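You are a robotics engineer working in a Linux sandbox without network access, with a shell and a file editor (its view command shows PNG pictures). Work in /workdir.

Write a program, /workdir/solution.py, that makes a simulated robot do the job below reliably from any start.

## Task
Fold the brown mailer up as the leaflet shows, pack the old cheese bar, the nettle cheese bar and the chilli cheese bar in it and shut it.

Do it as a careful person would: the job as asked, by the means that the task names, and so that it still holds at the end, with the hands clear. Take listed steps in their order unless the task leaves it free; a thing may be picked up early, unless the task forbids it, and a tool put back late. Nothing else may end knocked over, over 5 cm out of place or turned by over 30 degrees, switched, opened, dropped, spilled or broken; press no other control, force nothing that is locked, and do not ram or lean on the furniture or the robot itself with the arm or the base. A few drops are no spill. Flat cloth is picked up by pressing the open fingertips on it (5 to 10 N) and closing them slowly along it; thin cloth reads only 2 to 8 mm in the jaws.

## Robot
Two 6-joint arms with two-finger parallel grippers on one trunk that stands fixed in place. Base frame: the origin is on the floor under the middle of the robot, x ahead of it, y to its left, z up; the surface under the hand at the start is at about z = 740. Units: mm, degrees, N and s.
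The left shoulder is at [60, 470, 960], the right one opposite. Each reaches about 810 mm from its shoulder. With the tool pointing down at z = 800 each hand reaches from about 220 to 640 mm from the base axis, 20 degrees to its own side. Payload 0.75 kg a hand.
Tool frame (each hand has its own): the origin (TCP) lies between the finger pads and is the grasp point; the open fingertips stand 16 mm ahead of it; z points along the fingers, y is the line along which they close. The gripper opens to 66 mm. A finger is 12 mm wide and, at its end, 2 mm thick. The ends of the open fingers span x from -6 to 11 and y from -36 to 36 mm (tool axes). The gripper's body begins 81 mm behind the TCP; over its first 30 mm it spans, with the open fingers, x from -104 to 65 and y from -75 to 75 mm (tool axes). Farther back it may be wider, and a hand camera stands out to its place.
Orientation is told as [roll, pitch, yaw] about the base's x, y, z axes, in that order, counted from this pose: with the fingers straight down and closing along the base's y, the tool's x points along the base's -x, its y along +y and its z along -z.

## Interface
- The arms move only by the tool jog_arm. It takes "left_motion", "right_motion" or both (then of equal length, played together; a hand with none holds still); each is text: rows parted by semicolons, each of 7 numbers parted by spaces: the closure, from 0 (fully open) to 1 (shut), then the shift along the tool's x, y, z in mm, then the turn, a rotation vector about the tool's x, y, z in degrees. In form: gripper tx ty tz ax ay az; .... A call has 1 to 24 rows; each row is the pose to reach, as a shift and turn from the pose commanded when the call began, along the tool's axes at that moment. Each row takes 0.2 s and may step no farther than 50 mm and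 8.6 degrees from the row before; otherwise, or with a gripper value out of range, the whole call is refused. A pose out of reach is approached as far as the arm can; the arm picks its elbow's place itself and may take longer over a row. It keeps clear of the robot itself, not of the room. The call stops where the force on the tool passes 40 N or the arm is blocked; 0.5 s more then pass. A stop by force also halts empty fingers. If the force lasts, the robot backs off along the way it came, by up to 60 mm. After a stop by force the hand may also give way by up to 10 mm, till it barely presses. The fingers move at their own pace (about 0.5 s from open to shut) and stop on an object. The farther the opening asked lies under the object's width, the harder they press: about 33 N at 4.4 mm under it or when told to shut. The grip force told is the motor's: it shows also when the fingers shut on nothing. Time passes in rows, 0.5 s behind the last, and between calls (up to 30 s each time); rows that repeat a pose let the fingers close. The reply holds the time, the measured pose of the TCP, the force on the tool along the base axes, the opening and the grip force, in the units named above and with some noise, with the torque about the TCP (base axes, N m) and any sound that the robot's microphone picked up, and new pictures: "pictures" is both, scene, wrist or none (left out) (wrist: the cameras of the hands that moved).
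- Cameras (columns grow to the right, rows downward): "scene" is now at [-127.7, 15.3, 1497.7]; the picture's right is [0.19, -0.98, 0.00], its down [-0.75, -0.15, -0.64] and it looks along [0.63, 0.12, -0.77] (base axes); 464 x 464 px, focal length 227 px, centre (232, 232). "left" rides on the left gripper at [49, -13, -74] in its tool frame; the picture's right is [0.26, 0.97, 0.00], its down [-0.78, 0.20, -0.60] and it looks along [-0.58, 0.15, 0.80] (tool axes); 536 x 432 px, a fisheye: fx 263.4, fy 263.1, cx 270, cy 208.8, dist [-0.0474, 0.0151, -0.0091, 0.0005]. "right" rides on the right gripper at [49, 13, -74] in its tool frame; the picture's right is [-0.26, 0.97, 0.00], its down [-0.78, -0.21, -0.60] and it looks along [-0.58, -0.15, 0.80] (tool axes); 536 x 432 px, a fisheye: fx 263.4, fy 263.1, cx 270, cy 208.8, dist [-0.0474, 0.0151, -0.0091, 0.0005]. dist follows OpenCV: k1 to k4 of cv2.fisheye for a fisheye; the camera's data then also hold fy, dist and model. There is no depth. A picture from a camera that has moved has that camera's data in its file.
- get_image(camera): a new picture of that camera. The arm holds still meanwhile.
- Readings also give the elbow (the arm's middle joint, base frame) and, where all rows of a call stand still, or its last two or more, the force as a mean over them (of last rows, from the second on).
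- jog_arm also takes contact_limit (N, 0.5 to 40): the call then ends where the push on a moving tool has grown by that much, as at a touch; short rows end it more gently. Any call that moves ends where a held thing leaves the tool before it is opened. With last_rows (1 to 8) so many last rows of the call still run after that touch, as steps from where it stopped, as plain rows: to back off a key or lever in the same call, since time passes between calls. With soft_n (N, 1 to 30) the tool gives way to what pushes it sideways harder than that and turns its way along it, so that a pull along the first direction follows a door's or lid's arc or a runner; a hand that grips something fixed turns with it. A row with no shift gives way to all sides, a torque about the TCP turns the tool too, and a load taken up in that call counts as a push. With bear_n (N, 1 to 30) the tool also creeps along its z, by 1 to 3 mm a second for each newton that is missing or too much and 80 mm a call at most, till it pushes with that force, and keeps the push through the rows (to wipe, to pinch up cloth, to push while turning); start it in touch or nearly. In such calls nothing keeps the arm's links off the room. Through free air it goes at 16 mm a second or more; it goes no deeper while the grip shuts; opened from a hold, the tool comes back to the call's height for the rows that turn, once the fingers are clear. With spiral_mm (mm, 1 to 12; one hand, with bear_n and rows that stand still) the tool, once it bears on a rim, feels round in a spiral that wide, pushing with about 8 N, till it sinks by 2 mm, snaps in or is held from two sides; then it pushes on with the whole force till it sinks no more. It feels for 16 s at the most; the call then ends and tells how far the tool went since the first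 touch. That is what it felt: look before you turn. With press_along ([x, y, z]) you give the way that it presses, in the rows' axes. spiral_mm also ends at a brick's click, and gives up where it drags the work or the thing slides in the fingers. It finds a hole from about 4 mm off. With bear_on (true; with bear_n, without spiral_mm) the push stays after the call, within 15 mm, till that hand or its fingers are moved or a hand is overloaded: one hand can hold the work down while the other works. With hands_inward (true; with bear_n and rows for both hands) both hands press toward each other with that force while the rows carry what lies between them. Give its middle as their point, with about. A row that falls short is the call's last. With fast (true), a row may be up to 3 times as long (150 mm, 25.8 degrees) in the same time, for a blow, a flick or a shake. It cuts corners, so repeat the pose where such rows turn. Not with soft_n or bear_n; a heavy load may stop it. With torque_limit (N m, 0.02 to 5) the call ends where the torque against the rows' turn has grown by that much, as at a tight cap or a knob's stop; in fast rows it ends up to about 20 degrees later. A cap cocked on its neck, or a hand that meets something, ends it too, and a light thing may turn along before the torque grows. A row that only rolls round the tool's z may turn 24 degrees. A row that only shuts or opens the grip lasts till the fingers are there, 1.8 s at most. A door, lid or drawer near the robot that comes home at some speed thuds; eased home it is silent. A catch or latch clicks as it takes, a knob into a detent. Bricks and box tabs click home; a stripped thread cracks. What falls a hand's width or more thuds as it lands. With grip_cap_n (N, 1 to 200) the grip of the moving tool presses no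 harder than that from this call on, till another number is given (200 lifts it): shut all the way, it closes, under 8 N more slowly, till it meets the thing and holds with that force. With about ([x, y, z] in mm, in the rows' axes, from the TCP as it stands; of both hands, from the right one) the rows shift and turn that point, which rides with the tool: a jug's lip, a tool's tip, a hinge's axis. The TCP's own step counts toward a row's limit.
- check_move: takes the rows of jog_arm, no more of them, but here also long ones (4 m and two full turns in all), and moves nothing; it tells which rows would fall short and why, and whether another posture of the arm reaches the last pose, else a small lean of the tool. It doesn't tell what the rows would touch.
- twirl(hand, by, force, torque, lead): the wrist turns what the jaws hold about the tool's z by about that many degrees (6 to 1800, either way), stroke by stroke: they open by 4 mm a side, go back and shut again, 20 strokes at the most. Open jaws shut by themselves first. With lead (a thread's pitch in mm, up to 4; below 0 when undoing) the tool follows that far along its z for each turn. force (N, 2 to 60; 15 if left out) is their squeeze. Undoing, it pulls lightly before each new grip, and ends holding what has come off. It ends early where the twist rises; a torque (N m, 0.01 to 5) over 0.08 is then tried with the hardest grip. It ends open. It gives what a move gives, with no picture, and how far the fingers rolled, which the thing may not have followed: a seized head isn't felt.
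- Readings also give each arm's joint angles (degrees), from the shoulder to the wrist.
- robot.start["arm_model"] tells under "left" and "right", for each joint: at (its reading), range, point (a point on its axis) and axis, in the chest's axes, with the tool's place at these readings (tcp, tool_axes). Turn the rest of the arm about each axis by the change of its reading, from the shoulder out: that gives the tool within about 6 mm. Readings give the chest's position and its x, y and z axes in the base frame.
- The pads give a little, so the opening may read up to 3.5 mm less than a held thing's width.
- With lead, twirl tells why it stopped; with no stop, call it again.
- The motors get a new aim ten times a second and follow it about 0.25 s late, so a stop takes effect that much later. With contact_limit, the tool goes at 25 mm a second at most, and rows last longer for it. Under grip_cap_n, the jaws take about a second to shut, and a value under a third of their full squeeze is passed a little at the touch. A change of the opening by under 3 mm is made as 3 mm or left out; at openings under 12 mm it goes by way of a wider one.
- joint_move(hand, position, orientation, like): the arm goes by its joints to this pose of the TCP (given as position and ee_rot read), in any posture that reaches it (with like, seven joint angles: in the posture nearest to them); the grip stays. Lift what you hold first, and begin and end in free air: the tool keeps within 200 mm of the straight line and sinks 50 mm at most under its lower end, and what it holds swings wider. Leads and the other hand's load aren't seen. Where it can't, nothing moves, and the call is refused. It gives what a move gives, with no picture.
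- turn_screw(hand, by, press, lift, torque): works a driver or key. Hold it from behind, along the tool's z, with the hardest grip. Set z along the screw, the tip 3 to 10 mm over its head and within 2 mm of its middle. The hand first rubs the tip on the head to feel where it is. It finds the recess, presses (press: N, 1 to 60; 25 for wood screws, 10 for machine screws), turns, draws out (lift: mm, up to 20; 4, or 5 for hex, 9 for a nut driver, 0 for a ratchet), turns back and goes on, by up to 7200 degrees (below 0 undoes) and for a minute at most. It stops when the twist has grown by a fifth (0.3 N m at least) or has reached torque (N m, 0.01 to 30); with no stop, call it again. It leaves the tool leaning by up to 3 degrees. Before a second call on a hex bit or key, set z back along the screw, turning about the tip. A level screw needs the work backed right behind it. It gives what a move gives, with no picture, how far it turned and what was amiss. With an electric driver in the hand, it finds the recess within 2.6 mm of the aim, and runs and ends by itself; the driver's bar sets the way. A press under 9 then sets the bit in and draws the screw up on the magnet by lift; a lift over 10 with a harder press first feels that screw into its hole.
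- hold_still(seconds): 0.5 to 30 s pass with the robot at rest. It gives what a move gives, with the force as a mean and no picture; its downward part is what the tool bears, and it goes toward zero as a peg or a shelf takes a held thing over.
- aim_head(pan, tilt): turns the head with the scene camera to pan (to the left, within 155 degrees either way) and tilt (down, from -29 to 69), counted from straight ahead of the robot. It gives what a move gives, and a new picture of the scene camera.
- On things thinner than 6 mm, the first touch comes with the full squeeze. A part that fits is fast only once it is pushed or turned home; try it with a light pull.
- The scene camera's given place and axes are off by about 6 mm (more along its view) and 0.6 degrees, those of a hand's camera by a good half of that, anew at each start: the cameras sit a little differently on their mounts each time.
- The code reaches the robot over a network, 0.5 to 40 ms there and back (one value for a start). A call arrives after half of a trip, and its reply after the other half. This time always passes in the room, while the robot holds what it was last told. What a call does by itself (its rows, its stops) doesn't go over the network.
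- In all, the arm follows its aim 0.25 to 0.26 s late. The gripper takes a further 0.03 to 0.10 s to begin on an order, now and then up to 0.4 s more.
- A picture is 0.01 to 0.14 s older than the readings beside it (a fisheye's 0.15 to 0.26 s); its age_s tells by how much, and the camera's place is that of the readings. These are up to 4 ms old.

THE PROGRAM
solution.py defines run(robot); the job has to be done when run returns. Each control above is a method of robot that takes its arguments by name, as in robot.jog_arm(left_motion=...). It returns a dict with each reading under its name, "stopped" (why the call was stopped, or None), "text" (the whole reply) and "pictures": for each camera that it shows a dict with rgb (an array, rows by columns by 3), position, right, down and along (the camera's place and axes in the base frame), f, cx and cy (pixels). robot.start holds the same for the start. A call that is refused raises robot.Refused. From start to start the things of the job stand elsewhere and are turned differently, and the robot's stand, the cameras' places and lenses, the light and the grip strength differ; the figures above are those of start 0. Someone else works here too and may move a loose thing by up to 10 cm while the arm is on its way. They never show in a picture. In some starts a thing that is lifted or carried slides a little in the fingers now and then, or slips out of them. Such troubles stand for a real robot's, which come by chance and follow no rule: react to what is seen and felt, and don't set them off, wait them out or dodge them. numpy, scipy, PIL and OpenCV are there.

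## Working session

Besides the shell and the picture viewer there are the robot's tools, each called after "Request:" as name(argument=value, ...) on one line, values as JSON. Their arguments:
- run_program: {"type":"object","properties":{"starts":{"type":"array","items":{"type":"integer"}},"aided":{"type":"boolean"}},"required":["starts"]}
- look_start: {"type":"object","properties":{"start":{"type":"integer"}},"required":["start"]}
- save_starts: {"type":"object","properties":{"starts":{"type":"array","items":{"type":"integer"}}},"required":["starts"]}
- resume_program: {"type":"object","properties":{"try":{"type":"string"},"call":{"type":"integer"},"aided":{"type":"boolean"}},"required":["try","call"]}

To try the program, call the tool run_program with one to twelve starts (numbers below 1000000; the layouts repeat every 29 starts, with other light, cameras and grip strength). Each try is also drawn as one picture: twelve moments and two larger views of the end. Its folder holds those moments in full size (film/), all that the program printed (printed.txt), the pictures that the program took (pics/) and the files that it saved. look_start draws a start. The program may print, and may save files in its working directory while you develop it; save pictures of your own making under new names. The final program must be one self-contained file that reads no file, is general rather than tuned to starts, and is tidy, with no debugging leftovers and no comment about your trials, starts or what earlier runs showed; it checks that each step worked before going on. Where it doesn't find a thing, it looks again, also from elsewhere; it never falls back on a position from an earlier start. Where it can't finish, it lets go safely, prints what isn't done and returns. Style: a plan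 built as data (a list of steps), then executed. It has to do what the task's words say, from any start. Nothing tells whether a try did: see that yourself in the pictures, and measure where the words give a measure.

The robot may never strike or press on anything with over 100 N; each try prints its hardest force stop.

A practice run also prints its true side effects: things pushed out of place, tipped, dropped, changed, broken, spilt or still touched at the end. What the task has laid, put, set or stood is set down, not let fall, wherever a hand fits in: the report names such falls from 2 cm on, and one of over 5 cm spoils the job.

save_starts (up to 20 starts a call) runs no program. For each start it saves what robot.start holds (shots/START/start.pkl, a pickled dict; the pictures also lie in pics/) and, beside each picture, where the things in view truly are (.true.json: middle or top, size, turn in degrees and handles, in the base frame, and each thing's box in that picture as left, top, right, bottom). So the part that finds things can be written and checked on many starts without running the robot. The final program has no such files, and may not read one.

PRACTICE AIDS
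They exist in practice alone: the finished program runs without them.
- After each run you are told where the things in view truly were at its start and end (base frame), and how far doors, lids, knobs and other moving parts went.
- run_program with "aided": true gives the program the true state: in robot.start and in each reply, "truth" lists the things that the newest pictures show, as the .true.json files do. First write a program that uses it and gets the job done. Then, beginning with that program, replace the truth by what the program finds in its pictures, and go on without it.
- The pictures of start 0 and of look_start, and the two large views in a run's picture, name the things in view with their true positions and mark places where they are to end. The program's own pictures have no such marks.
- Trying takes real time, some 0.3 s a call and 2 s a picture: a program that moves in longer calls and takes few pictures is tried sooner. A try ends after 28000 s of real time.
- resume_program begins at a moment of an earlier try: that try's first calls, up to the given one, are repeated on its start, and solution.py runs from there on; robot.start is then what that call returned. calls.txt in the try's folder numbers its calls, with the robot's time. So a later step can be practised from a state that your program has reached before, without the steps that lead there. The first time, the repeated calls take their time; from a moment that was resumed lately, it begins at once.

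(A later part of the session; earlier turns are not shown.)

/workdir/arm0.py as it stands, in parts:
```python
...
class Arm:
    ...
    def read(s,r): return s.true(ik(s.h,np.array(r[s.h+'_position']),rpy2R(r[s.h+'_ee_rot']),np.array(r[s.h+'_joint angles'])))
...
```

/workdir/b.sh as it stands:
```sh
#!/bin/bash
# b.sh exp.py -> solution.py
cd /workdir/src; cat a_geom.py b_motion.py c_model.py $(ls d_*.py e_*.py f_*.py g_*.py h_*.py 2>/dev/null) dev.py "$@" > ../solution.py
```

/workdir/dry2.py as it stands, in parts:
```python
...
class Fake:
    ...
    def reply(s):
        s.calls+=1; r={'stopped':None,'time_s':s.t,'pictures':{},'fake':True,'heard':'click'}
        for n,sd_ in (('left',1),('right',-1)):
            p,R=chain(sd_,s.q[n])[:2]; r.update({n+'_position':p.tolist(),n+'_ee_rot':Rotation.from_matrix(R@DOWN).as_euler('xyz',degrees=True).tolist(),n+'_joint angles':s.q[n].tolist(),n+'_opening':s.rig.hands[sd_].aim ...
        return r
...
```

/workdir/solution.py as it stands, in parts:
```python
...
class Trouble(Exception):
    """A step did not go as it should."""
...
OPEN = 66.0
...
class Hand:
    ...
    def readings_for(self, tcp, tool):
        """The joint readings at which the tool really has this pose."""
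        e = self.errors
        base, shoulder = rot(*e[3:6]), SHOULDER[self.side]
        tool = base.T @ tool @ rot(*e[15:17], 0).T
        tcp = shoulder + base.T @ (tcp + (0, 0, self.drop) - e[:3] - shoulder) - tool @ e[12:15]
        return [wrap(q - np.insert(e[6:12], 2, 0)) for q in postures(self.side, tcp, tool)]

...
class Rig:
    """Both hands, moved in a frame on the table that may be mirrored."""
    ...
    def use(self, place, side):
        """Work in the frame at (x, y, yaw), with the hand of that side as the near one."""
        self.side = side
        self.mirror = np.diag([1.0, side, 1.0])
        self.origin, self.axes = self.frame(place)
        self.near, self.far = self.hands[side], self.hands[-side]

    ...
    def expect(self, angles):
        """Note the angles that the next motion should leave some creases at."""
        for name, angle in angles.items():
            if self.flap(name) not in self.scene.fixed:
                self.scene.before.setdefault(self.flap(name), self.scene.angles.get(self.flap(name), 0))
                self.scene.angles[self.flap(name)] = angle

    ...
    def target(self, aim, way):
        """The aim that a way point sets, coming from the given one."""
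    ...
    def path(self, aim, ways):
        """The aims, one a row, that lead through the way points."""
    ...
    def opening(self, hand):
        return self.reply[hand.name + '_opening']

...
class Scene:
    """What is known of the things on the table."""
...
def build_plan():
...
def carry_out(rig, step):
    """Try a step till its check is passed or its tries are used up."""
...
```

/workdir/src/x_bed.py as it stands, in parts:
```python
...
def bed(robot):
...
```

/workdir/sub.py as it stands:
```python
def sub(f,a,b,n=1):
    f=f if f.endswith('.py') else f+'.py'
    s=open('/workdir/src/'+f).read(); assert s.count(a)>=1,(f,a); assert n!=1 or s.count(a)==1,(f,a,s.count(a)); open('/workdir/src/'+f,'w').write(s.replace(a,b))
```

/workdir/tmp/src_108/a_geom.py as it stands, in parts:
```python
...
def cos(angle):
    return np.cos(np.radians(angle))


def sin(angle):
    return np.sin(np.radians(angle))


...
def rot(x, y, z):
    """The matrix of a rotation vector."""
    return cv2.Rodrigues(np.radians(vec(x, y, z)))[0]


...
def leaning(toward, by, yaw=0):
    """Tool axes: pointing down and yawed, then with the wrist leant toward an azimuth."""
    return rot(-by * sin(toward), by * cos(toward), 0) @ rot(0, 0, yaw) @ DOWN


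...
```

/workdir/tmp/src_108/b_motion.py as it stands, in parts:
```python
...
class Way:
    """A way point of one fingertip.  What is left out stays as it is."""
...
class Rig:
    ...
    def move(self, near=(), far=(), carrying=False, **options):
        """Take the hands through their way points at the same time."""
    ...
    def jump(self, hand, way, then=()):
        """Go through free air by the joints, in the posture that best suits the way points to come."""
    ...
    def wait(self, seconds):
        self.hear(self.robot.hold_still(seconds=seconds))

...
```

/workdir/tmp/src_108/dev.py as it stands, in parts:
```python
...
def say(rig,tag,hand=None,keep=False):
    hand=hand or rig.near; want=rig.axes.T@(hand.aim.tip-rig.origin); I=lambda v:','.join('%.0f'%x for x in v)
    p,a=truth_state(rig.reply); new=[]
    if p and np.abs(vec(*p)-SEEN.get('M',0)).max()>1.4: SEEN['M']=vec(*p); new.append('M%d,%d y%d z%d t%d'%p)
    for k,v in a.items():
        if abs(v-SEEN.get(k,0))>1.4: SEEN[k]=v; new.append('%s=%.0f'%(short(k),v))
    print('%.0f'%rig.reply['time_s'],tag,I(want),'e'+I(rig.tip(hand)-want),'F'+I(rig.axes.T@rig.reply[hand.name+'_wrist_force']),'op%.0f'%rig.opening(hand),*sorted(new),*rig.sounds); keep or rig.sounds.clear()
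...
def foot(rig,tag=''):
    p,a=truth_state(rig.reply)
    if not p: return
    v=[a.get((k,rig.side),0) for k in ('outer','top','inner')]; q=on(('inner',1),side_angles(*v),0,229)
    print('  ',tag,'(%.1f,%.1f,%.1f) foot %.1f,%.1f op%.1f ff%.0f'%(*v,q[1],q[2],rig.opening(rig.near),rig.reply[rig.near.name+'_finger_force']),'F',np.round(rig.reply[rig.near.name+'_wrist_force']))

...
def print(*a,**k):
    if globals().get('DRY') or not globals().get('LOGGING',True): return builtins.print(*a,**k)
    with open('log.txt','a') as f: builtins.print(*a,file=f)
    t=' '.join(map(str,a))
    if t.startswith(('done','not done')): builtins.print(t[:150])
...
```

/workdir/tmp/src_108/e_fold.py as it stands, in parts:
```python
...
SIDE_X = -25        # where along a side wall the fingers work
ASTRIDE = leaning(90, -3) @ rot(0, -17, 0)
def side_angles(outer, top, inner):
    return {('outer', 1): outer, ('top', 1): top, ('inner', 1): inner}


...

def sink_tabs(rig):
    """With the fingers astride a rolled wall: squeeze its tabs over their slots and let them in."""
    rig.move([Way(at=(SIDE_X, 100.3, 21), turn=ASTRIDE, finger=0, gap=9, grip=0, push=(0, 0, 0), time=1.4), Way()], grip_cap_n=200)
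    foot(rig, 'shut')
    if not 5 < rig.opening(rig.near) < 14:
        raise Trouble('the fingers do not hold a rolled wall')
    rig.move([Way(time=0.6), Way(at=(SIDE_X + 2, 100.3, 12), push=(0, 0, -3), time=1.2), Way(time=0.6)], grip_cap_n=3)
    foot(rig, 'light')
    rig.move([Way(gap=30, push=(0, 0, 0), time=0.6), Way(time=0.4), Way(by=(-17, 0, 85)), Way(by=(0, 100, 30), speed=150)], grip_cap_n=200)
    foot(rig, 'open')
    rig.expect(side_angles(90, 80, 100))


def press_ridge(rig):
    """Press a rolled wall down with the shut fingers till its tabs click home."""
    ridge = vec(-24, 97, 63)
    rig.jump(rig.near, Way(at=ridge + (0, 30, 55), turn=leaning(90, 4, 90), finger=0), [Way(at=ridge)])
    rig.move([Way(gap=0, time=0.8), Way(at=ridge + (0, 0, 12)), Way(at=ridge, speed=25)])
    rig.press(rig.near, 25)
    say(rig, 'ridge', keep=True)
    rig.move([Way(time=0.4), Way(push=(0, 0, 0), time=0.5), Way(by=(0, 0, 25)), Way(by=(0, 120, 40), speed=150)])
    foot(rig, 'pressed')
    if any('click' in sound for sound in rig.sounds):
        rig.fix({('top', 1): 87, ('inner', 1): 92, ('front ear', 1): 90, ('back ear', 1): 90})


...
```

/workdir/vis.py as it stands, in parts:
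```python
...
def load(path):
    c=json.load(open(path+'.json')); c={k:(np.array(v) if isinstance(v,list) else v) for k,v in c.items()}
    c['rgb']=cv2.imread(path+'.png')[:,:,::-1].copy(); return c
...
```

```bash
cd /workdir && python3 - <<'E'
import glob,re
for f in sorted(glob.glob('runs/0[89][0-9]_*/log.txt')+glob.glob('runs/10*/log.txt')):
    L=open(f).read().split('\n'); st={}; out=None
    for i,l in enumerate(L):
        if re.match(r'\d+ (?!LOOK)',l):
            for k,v in re.findall(r' (f|b|Rfe|Rbe)=(-?\d+)',l): st[k]=int(v)
        if l.startswith('   shut (') and out is None:
            nx=[x for x in L[i:i+4] if x.startswith('   light')]
            if nx:
                print(f.split('/')[1][:13],'f',st.get('f'),'b',st.get('b'),re.findall(r'\(.*?,(.*?),',l)[0],re.findall(r'ff\d+',l)[0],'->',re.findall(r'\(.*?,(.*?),',nx[0])[0],re.findall(r'op.*',nx[0])[0]); out=1
E
sed -n '/stand the walls/,/roll the left/p' runs/109_start1001/log.txt
```

```text
080_start5 f 88 b 88 73.1 ff21 -> 80.5 op9.7 ff3 F [-2.  4.  5.]
082_start14 f 86 b 84 70.5 ff32 -> 80.6 op9.4 ff2 F [-5. -6. 11.]
082_start15 f 87 b 86 69.4 ff30 -> 80.7 op9.3 ff3 F [-2. -4.  6.]
082_start17 f 86 b 86 70.5 ff28 -> 80.8 op9.6 ff3 F [-4. -6.  8.]
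082_start18 f 86 b 84 69.6 ff25 -> 79.7 op9.4 ff4 F [-5. -4.  9.]
082_start21 f 86 b 84 70.3 ff24 -> 81.2 op9.6 ff3 F [-4. -5.  7.]
082_start23 f 86 b 85 70.6 ff25 -> 80.6 op9.3 ff4 F [-5. -6. 10.]
082_start24 f 86 b 84 69.7 ff27 -> 80.0 op9.6 ff3 F [-5. -6.  8.]
082_start26 f 86 b 85 69.8 ff14 -> 79.6 op8.8 ff15 F [-6. -9. 16.]
082_start27 f 87 b 84 70.1 ff20 -> 80.9 op9.8 ff3 F [-3. -4.  8.]
082_start28 f 85 b 84 69.6 ff30 -> 80.3 op9.2 ff5 F [-3. -5.  6.]
086_start32 f 84 b 84 69.2 ff17 -> 73.1 op8.6 ff18 F [-6. -7. 18.]
086_start34 f 84 b 83 70.5 ff25 -> 80.1 op9.6 ff2 F [-4. -5.  7.]
086_start36 f 86 b 83 69.7 ff23 -> 76.2 op9.6 ff3 F [-4. -6.  8.]
086_start40 f 86 b 84 69.7 ff28 -> 77.2 op9.6 ff3 F [-5. -5. 10.]
086_start41 f 87 b 83 69.4 ff33 -> 80.1 op9.6 ff3 F [-4. -4.  8.]
086_start44 f 84 b 84 69.8 ff18 -> 71.1 op8.6 ff18 F [-6. -6. 17.]
086_start45 f 85 b 84 69.8 ff20 -> 71.5 op8.5 ff20 F [-8. -9. 19.]
086_start47 f 84 b 84 70.0 ff29 -> 72.2 op9.4 ff3 F [-5. -6.  6.]
086_start49 f 84 b 84 69.8 ff17 -> 74.7 op8.6 ff17 F [-7. -9. 18.]
086_start51 f 85 b 84 69.6 ff19 -> 72.7 op8.5 ff19 F [-7. -9. 17.]
086_start54 f 85 b 84 70.8 ff28 -> 79.5 op9.6 ff3 F [-2. -3.  6.]
086_start56 f 85 b 84 69.9 ff17 -> 74.1 op8.7 ff17 F [-7. -8. 18.]
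087_start47 f 84 b 83 68.4 ff26 -> 69.3 op9.4 ff3 F [-5. -7.  6.]
088_start47 f 84 b 83 70.4 ff29 -> 81.2 op9.4 ff4 F [-5. -7. 12.]
089_start47 f 84 b 83 69.5 ff29 -> 75.0 op9.4 ff4 F [-6. -8.  9.]
097_start47 f 84 b 84 69.8 ff29 -> 80.5 op9.4 ff3 F [-3. -6.  6.]
098_start58 f 85 b 84 69.4 ff33 -> 80.2 op9.6 ff2 F [-4. -4.  9.]
098_start59 f 84 b 81 70.1 ff19 -> 78.0 op9.7 ff2 F [-4. -6.  7.]
098_start60 f 85 b 83 70.1 ff19 -> 80.7 op9.6 ff2 F [-3. -4.  9.]
098_start62 f 84 b 84 70.2 ff33 -> 80.7 op9.8 ff3 F [-4. -7. 10.]
098_start66 f 85 b 84 69.8 ff28 -> 80.8 op9.5 ff3 F [-3. -4.  6.]
098_start67 f 85 b 83 69.8 ff23 -> 80.4 op9.5 ff2 F [-4. -5. 10.]
098_start68 f 85 b 84 69.5 ff28 -> 80.5 op9.6 ff3 F [-7. -8. 10.]
098_start69 f 85 b 82 70.8 ff20 -> 79.3 op9.5 ff4 F [-5. -7. 11.]
098_start71 f 84 b 84 69.8 ff34 -> 80.5 op9.6 ff2 F [-5. -5.  9.]
098_start76 f 85 b 83 70.2 ff24 -> 80.5 op9.7 ff2 F [-5. -7. 12.]
098_start77 f 84 b 82 69.9 ff21 -> 78.9 op9.7 ff2 F [-4. -6.  9.]
109_start1001 f 85 b 84 70.1 ff21 -> 73.2 op8.5 ff22 F [-7. -8. 17.]
109_start1010 f 83 b 84 70.5 ff14 -> 79.5 op8.8 ff14 F [-8. -8. 14.]
== 577 stand the walls upright lead -1
592 hold -8,-42,3 e0,2,-0 F1,3,21 op0
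596 front -90,140,85 e0,-0,1 F5,-3,-5 op0 f=85
603 back 85,190,110 e0,1,-3 F8,-1,-4 op0 Rw=2 b=84
620 LOOK 374,-8,5 d-0.3,0.8,0.3 m0.95/1230 f=86? b=84?
== 620 roll the right side wall in lead -1
635 pinch -8,166,2 e-1,1,-0 F-2,2,29 op61 Ri=2
644 lifted -8,166,2 e-1,1,1 F-5,4,33 op58 Rfe=91 Ri=34
660 LOOK 374,-7,5 d-0.2,0.3,-0.5 m0.95/1230 Ri=18(15)
674 hold -8,-42,3 e-1,2,-0 F2,3,22 op0 M377,-8 y5 z741 t0 Rfe=88 Ri=15
684 bent -25,88,52 e2,-0,1 F-5,3,14 op31 Rbe=89 Ri=41 Ro=88 Rt=89
   shut (90.3,70.1,110.0) foot 97.0,2.9 op8.5 ff21 F [ 5.  8. -2.]
   light (90.4,73.2,107.0) foot 97.0,2.5 op8.5 ff22 F [-7. -8. 17.]
   open (89.6,77.0,102.1) foot 95.7,2.2 op29.6 ff0 F [ 4.  5. -3.]
719 LOOK 382,-3,5 d-0.1,0.0,-0.7 m0.94/1367 Rfe=81(90) Rbe=80(90) Ro=88 Rt=61(77) Ri=126(102)
728 ridge -24,97,63 e1,0,-1 F4,-3,29 op0 M385,-4 y5 z742 t0 Ri=91 Ro=90 b=88 f=88 click, click
   pressed (89.5,90.2,89.1) foot 95.8,0.6 op0.0 ff26 F [ 6.  4. -2.]
741 LOOK 382,-4,5 d-0.8,0.0,-0.7 m0.94/1187 Lbe=82(86) Li=4(0)
== 741 roll the left side wall in lead -1
```

```bash
cd /workdir && cat > src/x5.py <<'E'
def run(robot):
    rig=bed(robot)
    T=lambda t:foot(rig,'%.1f '%rig.reply['time_s']+t)
    rig.jump(rig.near, Way(at=(SIDE_X - 17, 100, 90), turn=ASTRIDE, finger=0))
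    rig.move([Way(gap=20, time=0.6), Way(at=(SIDE_X-1, 100.3, 22))]); T('astride')
    rig.move([Way(at=(SIDE_X, 100.3, 21), turn=ASTRIDE, finger=0, gap=9, grip=0, push=(0, 0, 0), time=1.4), Way()], grip_cap_n=200); T('shut')
    rig.wait(1); T('wait')
    rig.move([Way(time=0.6)], grip_cap_n=3); T('cap3')
    rig.move([Way(time=0.6)], grip_cap_n=200); T('cap200')
    rig.move([Way(grip=9), Way(time=0.4)]); T('grip9')
    rig.move([Way(grip=0), Way(time=0.4)]); T('grip0')
    rig.move([Way(grip=8.3), Way(time=0.4)]); T('grip8.3')
    rig.move([Way(grip=12.5), Way(time=0.4)]); T('grip12.5')
    rig.move([Way(grip=0), Way(time=1)], grip_cap_n=3); T('reshut3')
    rig.move([Way(at=(SIDE_X + 2, 100.3, 12), push=(0, 0, -3), time=1.2), Way(time=0.6)]); T('down')
    rig.move([Way(gap=30, push=(0, 0, 0), time=0.6), Way(time=0.4)],grip_cap_n=200); say(rig,'open'); foot(rig)
    print('done')
E
./b.sh x_bed.py x5.py
```

```text
(no output)
```

Request:
resume_program(try="runs/108_start1005", call=464, aided=true)

```text
start 1005: the program ran to its end; ended at 732 s after 25 calls; force stops 0; side effects: cheese mailer right side is still touched; cheese mailer right inner is still touched; picture: runs/112_start1005/film.png
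truly, at the start (base frame, mm): brown mailer middle [370.0, 39.0, 741.0], turned -95.0 degrees; old cheese bar middle [411.0, 369.0, 749.0], turned -141.0 degrees; brown mailer inside top [374.0, 39.0, 743.0], turned -95.0 degrees; nettle cheese bar middle [654.0, 180.0, 749.0], turned -92.0 degrees; chilli cheese bar middle [436.0, -393.0, 749.0], turned 121.0 degrees; brown mailer left wall top middle [384.0, 204.0, 741.0], turned to 0.0 degrees (shut 90.0, open 0.0); brown mailer left outer wall middle [382.0, 172.0, 741.0], turned to -0.0 degrees (shut 90.0, open 0.0); brown mailer left inner wall middle [387.0, 236.0, 741.0], turned to 0.0 degrees (shut 90.0, open 0.0); brown mailer left back ear middle [468.0, 157.0, 741.0], turned to 0.0 degrees (shut 90.0, open 0.0); brown mailer left front ear middle [294.0, 172.0, 741.0], turned to -0.0 degrees (shut 90.0, open 0.0); brown mailer left lid wing middle [556.0, 137.0, 741.0], turned to 0.0 degrees (shut 90.0, open 0.0); brown mailer back wall middle [458.0, 31.0, 741.0], turned to -0.0 degrees (shut 90.0, open 0.0); brown mailer front wall middle [282.0, 47.0, 741.0], turned to 0.0 degrees (shut 90.0, open 0.0); brown mailer lid middle [545.0, 24.0, 741.0], turned to -0.0 degrees (shut 90.0, open 0.0); brown mailer right front ear middle [272.0, -79.0, 741.0], turned to -0.0 degrees (shut 90.0, open 0.0); brown mailer right outer wall middle [359.0, -93.0, 741.0], turned to -0.0 degrees (shut 90.0, open 0.0)
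truly, at the end (base frame, mm): brown mailer middle [390.0, 10.0, 741.0], turned -87.0 degrees; old cheese bar middle [438.0, 482.0, 749.0], turned 152.0 degrees; brown mailer inside top [394.0, 10.0, 743.0], turned -87.0 degrees; nettle cheese bar middle [586.0, 300.0, 749.0], turned -45.0 degrees; chilli cheese bar middle [445.0, -493.0, 749.0], turned -33.0 degrees; brown mailer right front ear middle [359.0, -92.0, 772.0], turned to 89.3 degrees (shut 90.0, open 0.0); brown mailer right inner wall middle [394.0, -78.0, 776.0], turned to 93.1 degrees (shut 90.0, open 0.0); brown mailer right outer wall middle [395.0, -94.0, 771.0], turned to 88.5 degrees (shut 90.0, open 0.0); brown mailer right wall top middle [395.0, -92.0, 802.0], turned to 66.4 degrees (shut 90.0, open 0.0); brown mailer right back ear middle [431.0, -89.0, 773.0], turned to 89.3 degrees (shut 90.0, open 0.0); brown mailer front wall middle [328.0, 7.0, 771.0], turned to 84.0 degrees (shut 90.0, open 0.0); brown mailer left lid wing middle [458.0, 126.0, 858.0], turned to 0.1 degrees (shut 90.0, open 0.0); brown mailer back wall middle [453.0, 12.0, 771.0], turned to 82.8 degrees (shut 90.0, open 0.0); brown mailer right lid wing middle [468.0, -101.0, 858.0], turned to 1.4 degrees (shut 90.0, open 0.0); brown mailer lid middle [463.0, 13.0, 857.0], turned to 0.3 degrees (shut 90.0, open 0.0); brown mailer left inner wall middle [382.0, 208.0, 742.0], turned to 0.8 degrees (shut 90.0, open 0.0)
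truly, parts that move: brown mailer left wall top turns from 90 (shut) to 0 (open) degrees: 0 at the start, 0 to 0.8 on the way, 0.8 at the end; brown mailer left outer wall turns from 90 (shut) to 0 (open) degrees: -0 at the start, -0 to -0 on the way, -0 at the end; brown mailer left inner wall turns from 90 (shut) to 0 (open) degrees: 0 at the start, 0 to 0.8 on the way, 0.8 at the end; brown mailer left back ear turns from 90 (shut) to 0 (open) degrees: 0 at the start, 0 to 84.9 on the way, 84.9 at the end; brown mailer left front ear turns from 90 (shut) to 0 (open) degrees: -0 at the start, -0 to 84.9 on the way, 84.9 at the end; brown mailer left lid wing turns from 90 (shut) to 0 (open) degrees: 0 at the start, 0 to 0.1 on the way, 0.1 at the end; brown mailer back wall turns from 90 (shut) to 0 (open) degrees: -0 at the start, -0 to 83.1 on the way, 82.8 at the end; brown mailer front wall turns from 90 (shut) to 0 (open) degrees: 0 at the start, 0 to 84 on the way, 84 at the end
done
```

```bash
cd /workdir; cat $(ls -d runs/1* | tail -1)/log.txt
```

```text
708 LOOK 388,12,-0 d-0.8,-0.4,0.4 m0.90/1310 Rfe=81(90)
   714.8 astride (89.8,69.5,109.1) foot 95.5,3.0 op20.2 ff0 F [-4. -5.  2.]
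   717.3 shut (90.2,69.4,110.6) foot 96.9,3.0 op8.8 ff13 F [-4. -6.  2.]
   718.8 wait (90.3,69.3,110.7) foot 96.9,3.0 op8.6 ff13 F [-5. -6.  2.]
   719.9 cap3 (90.3,69.3,110.7) foot 96.9,3.0 op8.6 ff13 F [-4. -5.  3.]
   721.0 cap200 (90.3,69.3,110.7) foot 96.9,3.0 op8.6 ff12 F [-3. -6.  3.]
   722.8 grip9 (90.3,68.7,111.3) foot 97.0,3.0 op8.6 ff20 F [1. 1. 2.]
   723.9 grip0 (90.3,68.7,111.3) foot 97.0,3.0 op8.4 ff20 F [-2. -4.  2.]
   725.0 grip8.3 (90.3,68.7,111.3) foot 97.0,3.0 op8.4 ff21 F [-4. -4.  2.]
   726.1 grip12.5 (89.6,69.8,105.8) foot 92.3,3.2 op12.4 ff4 F [-3. -4.  2.]
   727.9 reshut3 (89.6,69.8,105.8) foot 92.3,3.2 op12.4 ff3 F [-3. -4.  3.]
   730.2 down (90.1,69.3,110.7) foot 96.9,3.0 op8.8 ff17 F [-2. -5.  4.]
732 open -23,100,12 e2,-3,0 F-3,3,2 op30 M390,10 y3 z741 t0 Rbe=89 Rfe=89 Ri=93 Ro=88 Rt=66 b=83 f=84
    (88.5,66.4,93.1) foot 76.2,7.8 op30.0 ff1 F [-3. -3.  2.]
done
```

```bash
cd /workdir && grep -n -A14 "^def deflection" src/a_geom.py; grep -n "STIFF" src/a_geom.py | head -3; cat > src/x5.py <<'E'
def run(robot):
    rig=bed(robot)
    T=lambda t:(foot(rig,'%.1f '%rig.reply['time_s']+t),say(rig,'      '))
    rig.jump(rig.near, Way(at=(SIDE_X - 17, 100, 90), turn=ASTRIDE, finger=0))
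    rig.move([Way(gap=30, time=0.6), Way(at=(SIDE_X-1, 100.3, 25))]); T('astride')
    turn=leaning(90, -13) @ rot(0, -17, 0)
    rig.move([Way(at=(SIDE_X, 95.5, 23), turn=turn, finger=-1, gap=15, grip=0, push=(0, 0, -2), time=1.4), Way()], grip_cap_n=200); T('shut')
    for z,p in ((20,4),(17,7),(14,10),(12,13)):
        rig.move([Way(at=(SIDE_X + (23-z)*.2, 95.5, z), push=(0, 0, -p), time=0.6), Way(time=0.2)]); T('d')
    rig.move([Way(at=(SIDE_X + 2, 100.3, 14),finger=0,turn=ASTRIDE,gap=30, push=(0, 0, 0), time=0.6), Way(time=0.4)],grip_cap_n=200); T('open')
    rig.move([Way(by=(-17, 0, 85))]); T('up')
    print('done')
E
./b.sh x_bed.py x5.py
```

```text
131:def deflection(side, q, tip, push):
132-    """How far the joints give under the arm's weight and while the fingertip pushes with a force."""
133-    tcp, tool, axes, points = chain(side, q)
134-    drop = np.cross(axes, tcp - points)[:, 2] / 1000
135-    weight = vec(0, 0.15, 0, 0.35, 0, 0, 0) - vec(0, 1.9, 0, 0, 3.5, 1.3, 0) * drop
136-    torque = np.cross(axes, tcp + tool @ tip - points) @ push / 1000
137-    return weight - np.degrees(torque / JOINT_STIFFNESS)
138-
139-
84:JOINT_STIFFNESS = vec(70, 255, np.inf, 235, 85, 88, 12)     # N m per radian
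137:    return weight - np.degrees(torque / JOINT_STIFFNESS)
```

Request:
resume_program(try="runs/108_start1005", call=464, aided=true)

```text
start 1005: the program ran to its end; ended at 725 s after 21 calls; force stops 0; side effects: none; picture: runs/113_start1005/film.png
truly, at the start (base frame, mm): brown mailer middle [370.0, 39.0, 741.0], turned -95.0 degrees; old cheese bar middle [411.0, 369.0, 749.0], turned -141.0 degrees; brown mailer inside top [374.0, 39.0, 743.0], turned -95.0 degrees; nettle cheese bar middle [654.0, 180.0, 749.0], turned -92.0 degrees; chilli cheese bar middle [436.0, -393.0, 749.0], turned 121.0 degrees; brown mailer left wall top middle [384.0, 204.0, 741.0], turned to 0.0 degrees (shut 90.0, open 0.0); brown mailer left outer wall middle [382.0, 172.0, 741.0], turned to -0.0 degrees (shut 90.0, open 0.0); brown mailer left inner wall middle [387.0, 236.0, 741.0], turned to 0.0 degrees (shut 90.0, open 0.0); brown mailer left back ear middle [468.0, 157.0, 741.0], turned to 0.0 degrees (shut 90.0, open 0.0); brown mailer left front ear middle [294.0, 172.0, 741.0], turned to -0.0 degrees (shut 90.0, open 0.0); brown mailer left lid wing middle [556.0, 137.0, 741.0], turned to 0.0 degrees (shut 90.0, open 0.0); brown mailer back wall middle [458.0, 31.0, 741.0], turned to -0.0 degrees (shut 90.0, open 0.0); brown mailer front wall middle [282.0, 47.0, 741.0], turned to 0.0 degrees (shut 90.0, open 0.0); brown mailer lid middle [545.0, 24.0, 741.0], turned to -0.0 degrees (shut 90.0, open 0.0); brown mailer right front ear middle [272.0, -79.0, 741.0], turned to -0.0 degrees (shut 90.0, open 0.0); brown mailer right outer wall middle [359.0, -93.0, 741.0], turned to -0.0 degrees (shut 90.0, open 0.0)
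truly, at the end (base frame, mm): brown mailer middle [387.0, 18.0, 741.0], turned -90.0 degrees; old cheese bar middle [438.0, 482.0, 749.0], turned 152.0 degrees; brown mailer inside top [391.0, 18.0, 743.0], turned -90.0 degrees; nettle cheese bar middle [586.0, 300.0, 749.0], turned -45.0 degrees; chilli cheese bar middle [445.0, -493.0, 749.0], turned -33.0 degrees; brown mailer right wall top middle [388.0, -82.0, 801.0], turned to 74.1 degrees (shut 90.0, open 0.0); brown mailer right front ear middle [351.0, -82.0, 773.0], turned to 89.6 degrees (shut 90.0, open 0.0); brown mailer right inner wall middle [388.0, -78.0, 773.0], turned to 104.9 degrees (shut 90.0, open 0.0); brown mailer right outer wall middle [388.0, -85.0, 771.0], turned to 89.7 degrees (shut 90.0, open 0.0); brown mailer right back ear middle [424.0, -82.0, 773.0], turned to 89.5 degrees (shut 90.0, open 0.0); brown mailer right lid wing middle [460.0, -95.0, 858.0], turned to 1.4 degrees (shut 90.0, open 0.0); brown mailer left lid wing middle [460.0, 132.0, 858.0], turned to 0.1 degrees (shut 90.0, open 0.0); brown mailer front wall middle [325.0, 18.0, 771.0], turned to 83.1 degrees (shut 90.0, open 0.0); brown mailer lid middle [460.0, 18.0, 857.0], turned to -0.1 degrees (shut 90.0, open 0.0); brown mailer back wall middle [450.0, 18.0, 771.0], turned to 83.2 degrees (shut 90.0, open 0.0); brown mailer left inner wall middle [387.0, 216.0, 742.0], turned to 0.8 degrees (shut 90.0, open 0.0)
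truly, parts that move: brown mailer left wall top turns from 90 (shut) to 0 (open) degrees: 0 at the start, 0 to 0.8 on the way, 0.8 at the end; brown mailer left outer wall turns from 90 (shut) to 0 (open) degrees: -0 at the start, -0 to -0 on the way, -0 at the end; brown mailer left inner wall turns from 90 (shut) to 0 (open) degrees: 0 at the start, 0 to 0.8 on the way, 0.8 at the end; brown mailer left back ear turns from 90 (shut) to 0 (open) degrees: 0 at the start, 0 to 84.9 on the way, 84.9 at the end; brown mailer left front ear turns from 90 (shut) to 0 (open) degrees: -0 at the start, -0 to 84.9 on the way, 84.9 at the end; brown mailer left lid wing turns from 90 (shut) to 0 (open) degrees: 0 at the start, 0 to 0.1 on the way, 0.1 at the end; brown mailer back wall turns from 90 (shut) to 0 (open) degrees: -0 at the start, -0 to 83.2 on the way, 83.2 at the end; brown mailer front wall turns from 90 (shut) to 0 (open) degrees: 0 at the start, 0 to 84.1 on the way, 83.1 at the end
done
```

```bash
cd /workdir; cat $(ls -d runs/1* | tail -1)/log.txt
```

```text
708 LOOK 388,12,-0 d-0.9,-0.2,0.4 m0.90/1299 Rfe=82(90)
   714.8 astride (89.8,69.5,109.1) foot 95.5,3.0 op30.0 ff0 F [-3. -5.  4.]
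715        -26,100,25 e-0,-1,2 F-3,5,4 op30 M390,15 y0 z742 t0 Rbe=90 Rfe=90 Ri=109 Ro=90 Rt=70 b=83 f=84
   716.9 shut (90.4,72.1,108.0) foot 96.9,2.6 op12.0 ff21 F [-3. -8.  6.]
717        -25,96,23 e2,0,3 F-3,8,6 op12 Rt=72
   718.3 d (90.4,72.9,107.3) foot 97.0,2.6 op12.6 ff22 F [-4. -9. 12.]
718        -24,96,20 e2,0,4 F-4,9,12 op13 Ri=107
   719.6 d (90.4,73.0,107.2) foot 97.0,2.5 op12.4 ff21 F [-4. -4. 18.]
720        -24,96,17 e3,-2,6 F-4,4,18 op12 M392,18 y1 z741 t0
   720.9 d (90.4,73.4,106.8) foot 97.0,2.5 op12.4 ff21 F [ -9. -11.  22.]
721        -23,96,14 e3,-3,9 F-9,11,22 op12
   722.2 d (90.4,74.3,105.9) foot 97.0,2.4 op12.4 ff20 F [ -8. -11.  25.]
722        -23,96,12 e3,-4,9 F-8,11,25 op12 M393,20 y1 z741 t0 Rt=74
   723.8 open (89.7,74.1,104.9) foot 95.7,2.5 op30.4 ff0 F [ 4.  9. -5.]
724        -23,100,14 e-1,0,-2 F4,-9,-5 op30 M387,18 y0 z741 t0 Ri=105
   725.5 up (89.7,74.1,104.9) foot 95.7,2.5 op30.4 ff0 F [ 1. -1. -5.]
726        -40,100,99 e-1,-0,-3 F1,1,-5 op30
done
```

```bash
cd /workdir && cat > src/x5.py <<'E'
def run(robot):
    rig=bed(robot)
    T=lambda t:(foot(rig,'%.1f '%rig.reply['time_s']+t),say(rig,'      '))
    rig.jump(rig.near, Way(at=(SIDE_X - 17, 100, 90), turn=ASTRIDE, finger=0))
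    rig.move([Way(gap=30, time=0.6), Way(at=(SIDE_X-1, 100.3, 22))]); T('astride')
    rig.move([Way(at=(SIDE_X, 100.3, 21), turn=ASTRIDE, finger=0, gap=9, grip=0, push=(0, 0, 0), time=1.4), Way()], grip_cap_n=200); T('shut')
    for th,p in ((7,6),(11,9),(15,10),(19,10),(23,10)):
        g=(9.3+40*sin(th))/cos(th); z=61-40*cos(th)-g*sin(th)
        rig.move([Way(at=(SIDE_X, 95.5, z), finger=-1, gap=g-2, grip=0, turn=leaning(90, -th) @ rot(0, -17, 0), push=(0, 0, -p), time=0.6), Way(time=0.2)]); T('d%d'%th)
    rig.move([Way(at=(SIDE_X, 100.3, 18),finger=0,turn=ASTRIDE,gap=36, push=(0, 0, 0), time=0.8), Way(time=0.4)],grip_cap_n=200); T('open')
    rig.move([Way(by=(-17, 0, 85))]); T('up')
    print('done')
E
./b.sh x_bed.py x5.py
```

```text
(no output)
```

Request:
resume_program(try="runs/108_start1005", call=464, aided=true)

```text
start 1005: the program ran to its end; ended at 737 s after 22 calls; force stops 0; side effects: none; picture: runs/114_start1005/film.png
truly, at the start (base frame, mm): brown mailer middle [370.0, 39.0, 741.0], turned -95.0 degrees; old cheese bar middle [411.0, 369.0, 749.0], turned -141.0 degrees; brown mailer inside top [374.0, 39.0, 743.0], turned -95.0 degrees; nettle cheese bar middle [654.0, 180.0, 749.0], turned -92.0 degrees; chilli cheese bar middle [436.0, -393.0, 749.0], turned 121.0 degrees; brown mailer left wall top middle [384.0, 204.0, 741.0], turned to 0.0 degrees (shut 90.0, open 0.0); brown mailer left outer wall middle [382.0, 172.0, 741.0], turned to -0.0 degrees (shut 90.0, open 0.0); brown mailer left inner wall middle [387.0, 236.0, 741.0], turned to 0.0 degrees (shut 90.0, open 0.0); brown mailer left back ear middle [468.0, 157.0, 741.0], turned to 0.0 degrees (shut 90.0, open 0.0); brown mailer left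 front ear middle [294.0, 172.0, 741.0], turned to -0.0 degrees (shut 90.0, open 0.0); brown mailer left lid wing middle [556.0, 137.0, 741.0], turned to 0.0 degrees (shut 90.0, open 0.0); brown mailer back wall middle [458.0, 31.0, 741.0], turned to -0.0 degrees (shut 90.0, open 0.0); brown mailer front wall middle [282.0, 47.0, 741.0], turned to 0.0 degrees (shut 90.0, open 0.0); brown mailer lid middle [545.0, 24.0, 741.0], turned to -0.0 degrees (shut 90.0, open 0.0); brown mailer right front ear middle [272.0, -79.0, 741.0], turned to -0.0 degrees (shut 90.0, open 0.0); brown mailer right outer wall middle [359.0, -93.0, 741.0], turned to -0.0 degrees (shut 90.0, open 0.0)
truly, at the end (base frame, mm): brown mailer middle [384.0, 15.0, 742.0], turned -90.0 degrees; old cheese bar middle [438.0, 482.0, 749.0], turned 152.0 degrees; brown mailer inside top [388.0, 15.0, 743.0], turned -90.0 degrees; nettle cheese bar middle [586.0, 300.0, 749.0], turned -45.0 degrees; chilli cheese bar middle [445.0, -493.0, 749.0], turned -33.0 degrees; brown mailer right wall top middle [385.0, -85.0, 801.0], turned to 75.1 degrees (shut 90.0, open 0.0); brown mailer right front ear middle [348.0, -85.0, 773.0], turned to 89.6 degrees (shut 90.0, open 0.0); brown mailer right inner wall middle [385.0, -81.0, 773.0], turned to 104.0 degrees (shut 90.0, open 0.0); brown mailer right outer wall middle [385.0, -88.0, 771.0], turned to 90.0 degrees (shut 90.0, open 0.0); brown mailer right lid wing middle [457.0, -98.0, 858.0], turned to 1.4 degrees (shut 90.0, open 0.0); brown mailer right back ear middle [421.0, -85.0, 773.0], turned to 89.6 degrees (shut 90.0, open 0.0); brown mailer left lid wing middle [455.0, 129.0, 858.0], turned to 0.1 degrees (shut 90.0, open 0.0); brown mailer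 front wall middle [321.0, 14.0, 771.0], turned to 83.2 degrees (shut 90.0, open 0.0); brown mailer lid middle [456.0, 15.0, 857.0], turned to 0.1 degrees (shut 90.0, open 0.0); brown mailer back wall middle [446.0, 15.0, 771.0], turned to 83.4 degrees (shut 90.0, open 0.0); brown mailer left inner wall middle [382.0, 213.0, 742.0], turned to 0.8 degrees (shut 90.0, open 0.0)
truly, parts that move: brown mailer left wall top turns from 90 (shut) to 0 (open) degrees: 0 at the start, 0 to 0.8 on the way, 0.8 at the end; brown mailer left outer wall turns from 90 (shut) to 0 (open) degrees: -0 at the start, -0 to -0 on the way, -0 at the end; brown mailer left inner wall turns from 90 (shut) to 0 (open) degrees: 0 at the start, 0 to 0.8 on the way, 0.8 at the end; brown mailer left back ear turns from 90 (shut) to 0 (open) degrees: 0 at the start, 0 to 84.9 on the way, 84.9 at the end; brown mailer left front ear turns from 90 (shut) to 0 (open) degrees: -0 at the start, -0 to 84.9 on the way, 84.9 at the end; brown mailer left lid wing turns from 90 (shut) to 0 (open) degrees: 0 at the start, 0 to 0.1 on the way, 0.1 at the end; brown mailer back wall turns from 90 (shut) to 0 (open) degrees: -0 at the start, -0 to 83.4 on the way, 83.4 at the end; brown mailer front wall turns from 90 (shut) to 0 (open) degrees: 0 at the start, 0 to 84.1 on the way, 83.2 at the end
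done
```

```bash
cd /workdir; cat $(ls -d runs/1* | tail -1)/log.txt
```

```text
708 LOOK 388,12,-0 d-0.9,-0.2,0.4 m0.90/1299 Rfe=82(90)
   714.9 astride (89.8,69.5,109.1) foot 95.5,3.0 op30.0 ff0 F [-2. -4.  4.]
715        -26,100,22 e-0,-1,3 F-2,4,4 op30 M390,15 y0 z742 t0 Rbe=90 Rfe=90 Ri=109 Ro=90 Rt=70 b=83 f=84
   727.0 shut (90.3,69.6,110.4) foot 96.9,2.9 op8.8 ff9 F [-3. -4.  3.]
727        -25,100,21 e2,-2,2 F-3,4,3 op9 M391,18 y1 z742 t0
   728.3 d7 (90.4,71.9,108.2) foot 96.9,2.7 op9.2 ff22 F [-1. -4.  9.]
728        -25,96,20 e1,0,3 F-1,5,9 op9 M391,16 y0 z741 t0 Rt=72
   729.6 d11 (90.4,73.5,106.7) foot 97.0,2.5 op11.6 ff21 F [-4. -6. 15.]
730        -25,96,18 e1,-0,2 F-4,6,15 op12 Ri=107 Rt=74
   730.9 d15 (90.4,74.9,105.3) foot 96.9,2.3 op14.4 ff21 F [-4. -6. 15.]
731        -25,96,17 e2,-0,3 F-4,6,15 op14 Ri=105 Rt=75
   732.3 d19 (90.4,76.1,104.2) foot 97.0,2.2 op16.8 ff21 F [-3. -8. 16.]
732        -25,96,15 e2,-0,3 F-3,8,16 op17
   733.6 d23 (90.4,76.6,103.7) foot 97.0,2.1 op19.4 ff21 F [ -5. -10.  17.]
734        -25,96,14 e3,-1,5 F-5,10,17 op19 Ri=104 Rt=77
   735.3 open (90.0,75.1,104.0) foot 95.8,2.4 op35.6 ff0 F [ 4.  7. -4.]
735        -25,100,18 e-1,1,-2 F4,-7,-4 op36 M384,15 y0 z742 t0 Rt=75
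   737.0 up (90.0,75.1,104.0) foot 95.8,2.4 op35.6 ff0 F [ 1.  0. -5.]
737        -42,100,103 e1,2,-3 F1,-0,-5 op36
done
```

```bash
cd /workdir && python3 - <<'E'
from sub import sub
s=open('src/e_fold.py').read()
a=s.index('def sink_tabs'); b=s.index('def press_ridge')
new='''def sink_tabs(rig):
    """With the fingers astride a rolled wall: squeeze its tabs over their slots, then rock and slide the hand to draw them in."""
    def rocked(lean, press, down=0):
        gap = (9.3 + 40 * sin(lean)) / cos(lean)
        return Way(at=(SIDE_X, 95.5, 61 - 40 * cos(lean) - gap * sin(lean) - down), turn=leaning(90, -lean) @ rot(0, -17, 0),
                   finger=-1, gap=gap - 2, grip=0, push=(0, 0, -press), time=0.6)

    rig.move([Way(at=(SIDE_X, 100.3, 21), turn=ASTRIDE, finger=0, gap=9, grip=0, push=(0, 0, 0), time=1.4), Way()], grip_cap_n=200)
    foot(rig, 'shut')
    if not 5 < rig.opening(rig.near) < 14:
        raise Trouble('the fingers do not hold a rolled wall')
    rig.move([rocked(7, 6), rocked(13, 10), rocked(18, 10)])
    foot(rig, 'rocked')
    rig.move([Way(time=0.6), rocked(18, 7, 4), Way(time=0.6)], grip_cap_n=3)
    foot(rig, 'light')
    rig.move([Way(by=(0, 0, 4), finger=0, gap=36, push=(0, 0, 0), time=0.6), Way(at=(SIDE_X, 100.3, 21), turn=ASTRIDE, gap=OPEN, time=0.8),
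              Way(time=0.4), Way(by=(-17, 0, 85)), Way(by=(0, 100, 30), speed=150)], grip_cap_n=200)
    foot(rig, 'open')
    rig.expect(side_angles(90, 80, 100))


'''
open('src/e_fold.py','w').write(s[:a]+new+s[b:])
E
cat > src/x5.py <<'E'
def run(robot):
    rig=bed(robot)
    plan=build_plan(); i=[s.name for s in plan].index('roll the right side wall in'); plan=plan[i:i+2]
    while plan and carry_out(rig,plan[0]): plan.pop(0)
    print('done')
E
./b.sh x_bed.py x5.py
cat > tmp/room.py <<'E'
import sys,pickle,itertools; sys.path.insert(0,'/workdir')
import importlib.util
sp=importlib.util.spec_from_file_location('s','/workdir/solution.py'); s=importlib.util.module_from_spec(sp); sp.loader.exec_module(s)
import numpy as np
st=pickle.load(open('/workdir/shots/0/start.pkl','rb'))
class R: start=st
rig=s.Rig(R(),s.Scene())
for lean in (3,18):
  for side in (1,):
    out=[]
    for x,y,w in itertools.product((358,383,408),(-35,0,35),(-14,0,14)):
        rig.use((x,y,w),side)
        aim=rig.target(rig.near.aim,s.Way(at=(-25,95.5,16),turn=s.leaning(90,-lean)@s.rot(0,-17,0),finger=-1,gap=20))
        o=rig.near.readings_for(aim.tcp,aim.tool)
        out.append(round(max(map(s.room,o),default=-99)))
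    print(lean,side,out)
E
python3 tmp/room.py
```

```text
3 1 [32, 32, 30, 36, 36, 34, 40, 40, 38, 30, 30, 28, 34, 34, 33, 38, 38, 37, 28, 28, 26, 32, 32, 31, 36, 36, 35]
18 1 [25, 23, 20, 30, 28, 26, 34, 33, 30, 23, 21, 18, 28, 26, 24, 32, 31, 29, 21, 19, 16, 26, 24, 22, 30, 29, 27]
```

Request:
resume_program(try="runs/108_start1005", call=464, aided=true)

```text
start 1005: the program ran to its end; ended at 881 s after 130 calls; force stops 0; side effects: none; picture: runs/115_start1005/film.png
truly, at the start (base frame, mm): brown mailer middle [370.0, 39.0, 741.0], turned -95.0 degrees; old cheese bar middle [411.0, 369.0, 749.0], turned -141.0 degrees; brown mailer inside top [374.0, 39.0, 743.0], turned -95.0 degrees; nettle cheese bar middle [654.0, 180.0, 749.0], turned -92.0 degrees; chilli cheese bar middle [436.0, -393.0, 749.0], turned 121.0 degrees; brown mailer left wall top middle [384.0, 204.0, 741.0], turned to 0.0 degrees (shut 90.0, open 0.0); brown mailer left outer wall middle [382.0, 172.0, 741.0], turned to -0.0 degrees (shut 90.0, open 0.0); brown mailer left inner wall middle [387.0, 236.0, 741.0], turned to 0.0 degrees (shut 90.0, open 0.0); brown mailer left back ear middle [468.0, 157.0, 741.0], turned to 0.0 degrees (shut 90.0, open 0.0); brown mailer left front ear middle [294.0, 172.0, 741.0], turned to -0.0 degrees (shut 90.0, open 0.0); brown mailer left lid wing middle [556.0, 137.0, 741.0], turned to 0.0 degrees (shut 90.0, open 0.0); brown mailer back wall middle [458.0, 31.0, 741.0], turned to -0.0 degrees (shut 90.0, open 0.0); brown mailer front wall middle [282.0, 47.0, 741.0], turned to 0.0 degrees (shut 90.0, open 0.0); brown mailer lid middle [545.0, 24.0, 741.0], turned to -0.0 degrees (shut 90.0, open 0.0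); brown mailer right front ear middle [272.0, -79.0, 741.0], turned to -0.0 degrees (shut 90.0, open 0.0); brown mailer right outer wall middle [359.0, -93.0, 741.0], turned to -0.0 degrees (shut 90.0, open 0.0)
truly, at the end (base frame, mm): brown mailer middle [382.0, 1.0, 741.0], turned -92.0 degrees; old cheese bar middle [438.0, 482.0, 749.0], turned 152.0 degrees; brown mailer inside top [386.0, 0.0, 743.0], turned -92.0 degrees; nettle cheese bar middle [586.0, 300.0, 749.0], turned -45.0 degrees; chilli cheese bar middle [445.0, -493.0, 749.0], turned -33.0 degrees; brown mailer left lid wing middle [447.0, 113.0, 859.0], turned to 0.1 degrees (shut 90.0, open 0.0); brown mailer right lid wing middle [440.0, -115.0, 859.0], turned to 1.4 degrees (shut 90.0, open 0.0); brown mailer left wall top middle [384.0, 101.0, 801.0], turned to 89.4 degrees (shut 90.0, open 0.0); brown mailer right wall top middle [379.0, -100.0, 801.0], turned to 88.3 degrees (shut 90.0, open 0.0); brown mailer left outer wall middle [384.0, 104.0, 771.0], turned to 89.5 degrees (shut 90.0, open 0.0); brown mailer right outer wall middle [379.0, -103.0, 771.0], turned to 89.5 degrees (shut 90.0, open 0.0); brown mailer left inner wall middle [384.0, 97.0, 772.0], turned to 89.9 degrees (shut 90.0, open 0.0); brown mailer right inner wall middle [379.0, -96.0, 772.0], turned to 91.0 degrees (shut 90.0, open 0.0); brown mailer left back ear middle [418.0, 100.0, 770.0], turned to 89.5 degrees (shut 90.0, open 0.0); brown mailer right back ear middle [412.0, -100.0, 770.0], turned to 89.5 degrees (shut 90.0, open 0.0); brown mailer left front ear middle [351.0, 102.0, 770.0], turned to 89.5 degrees (shut 90.0, open 0.0)
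truly, parts that move: brown mailer left wall top turns from 90 (shut) to 0 (open) degrees: 0 at the start, 0 to 98.8 on the way, 89.4 at the end; brown mailer left outer wall turns from 90 (shut) to 0 (open) degrees: -0 at the start, -0.1 to 90.4 on the way, 89.5 at the end; brown mailer left inner wall turns from 90 (shut) to 0 (open) degrees: 0 at the start, 0 to 107.1 on the way, 89.9 at the end; brown mailer left back ear turns from 90 (shut) to 0 (open) degrees: 0 at the start, 0 to 90 on the way, 89.5 at the end; brown mailer left front ear turns from 90 (shut) to 0 (open) degrees: -0 at the start, -0 to 90 on the way, 89.5 at the end; brown mailer left lid wing turns from 90 (shut) to 0 (open) degrees: 0 at the start, 0 to 0.1 on the way, 0.1 at the end; brown mailer back wall turns from 90 (shut) to 0 (open) degrees: -0 at the start, -0 to 89.1 on the way, 89.1 at the end; brown mailer front wall turns from 90 (shut) to 0 (open) degrees: 0 at the start, 0 to 89.1 on the way, 89.1 at the end
done
```

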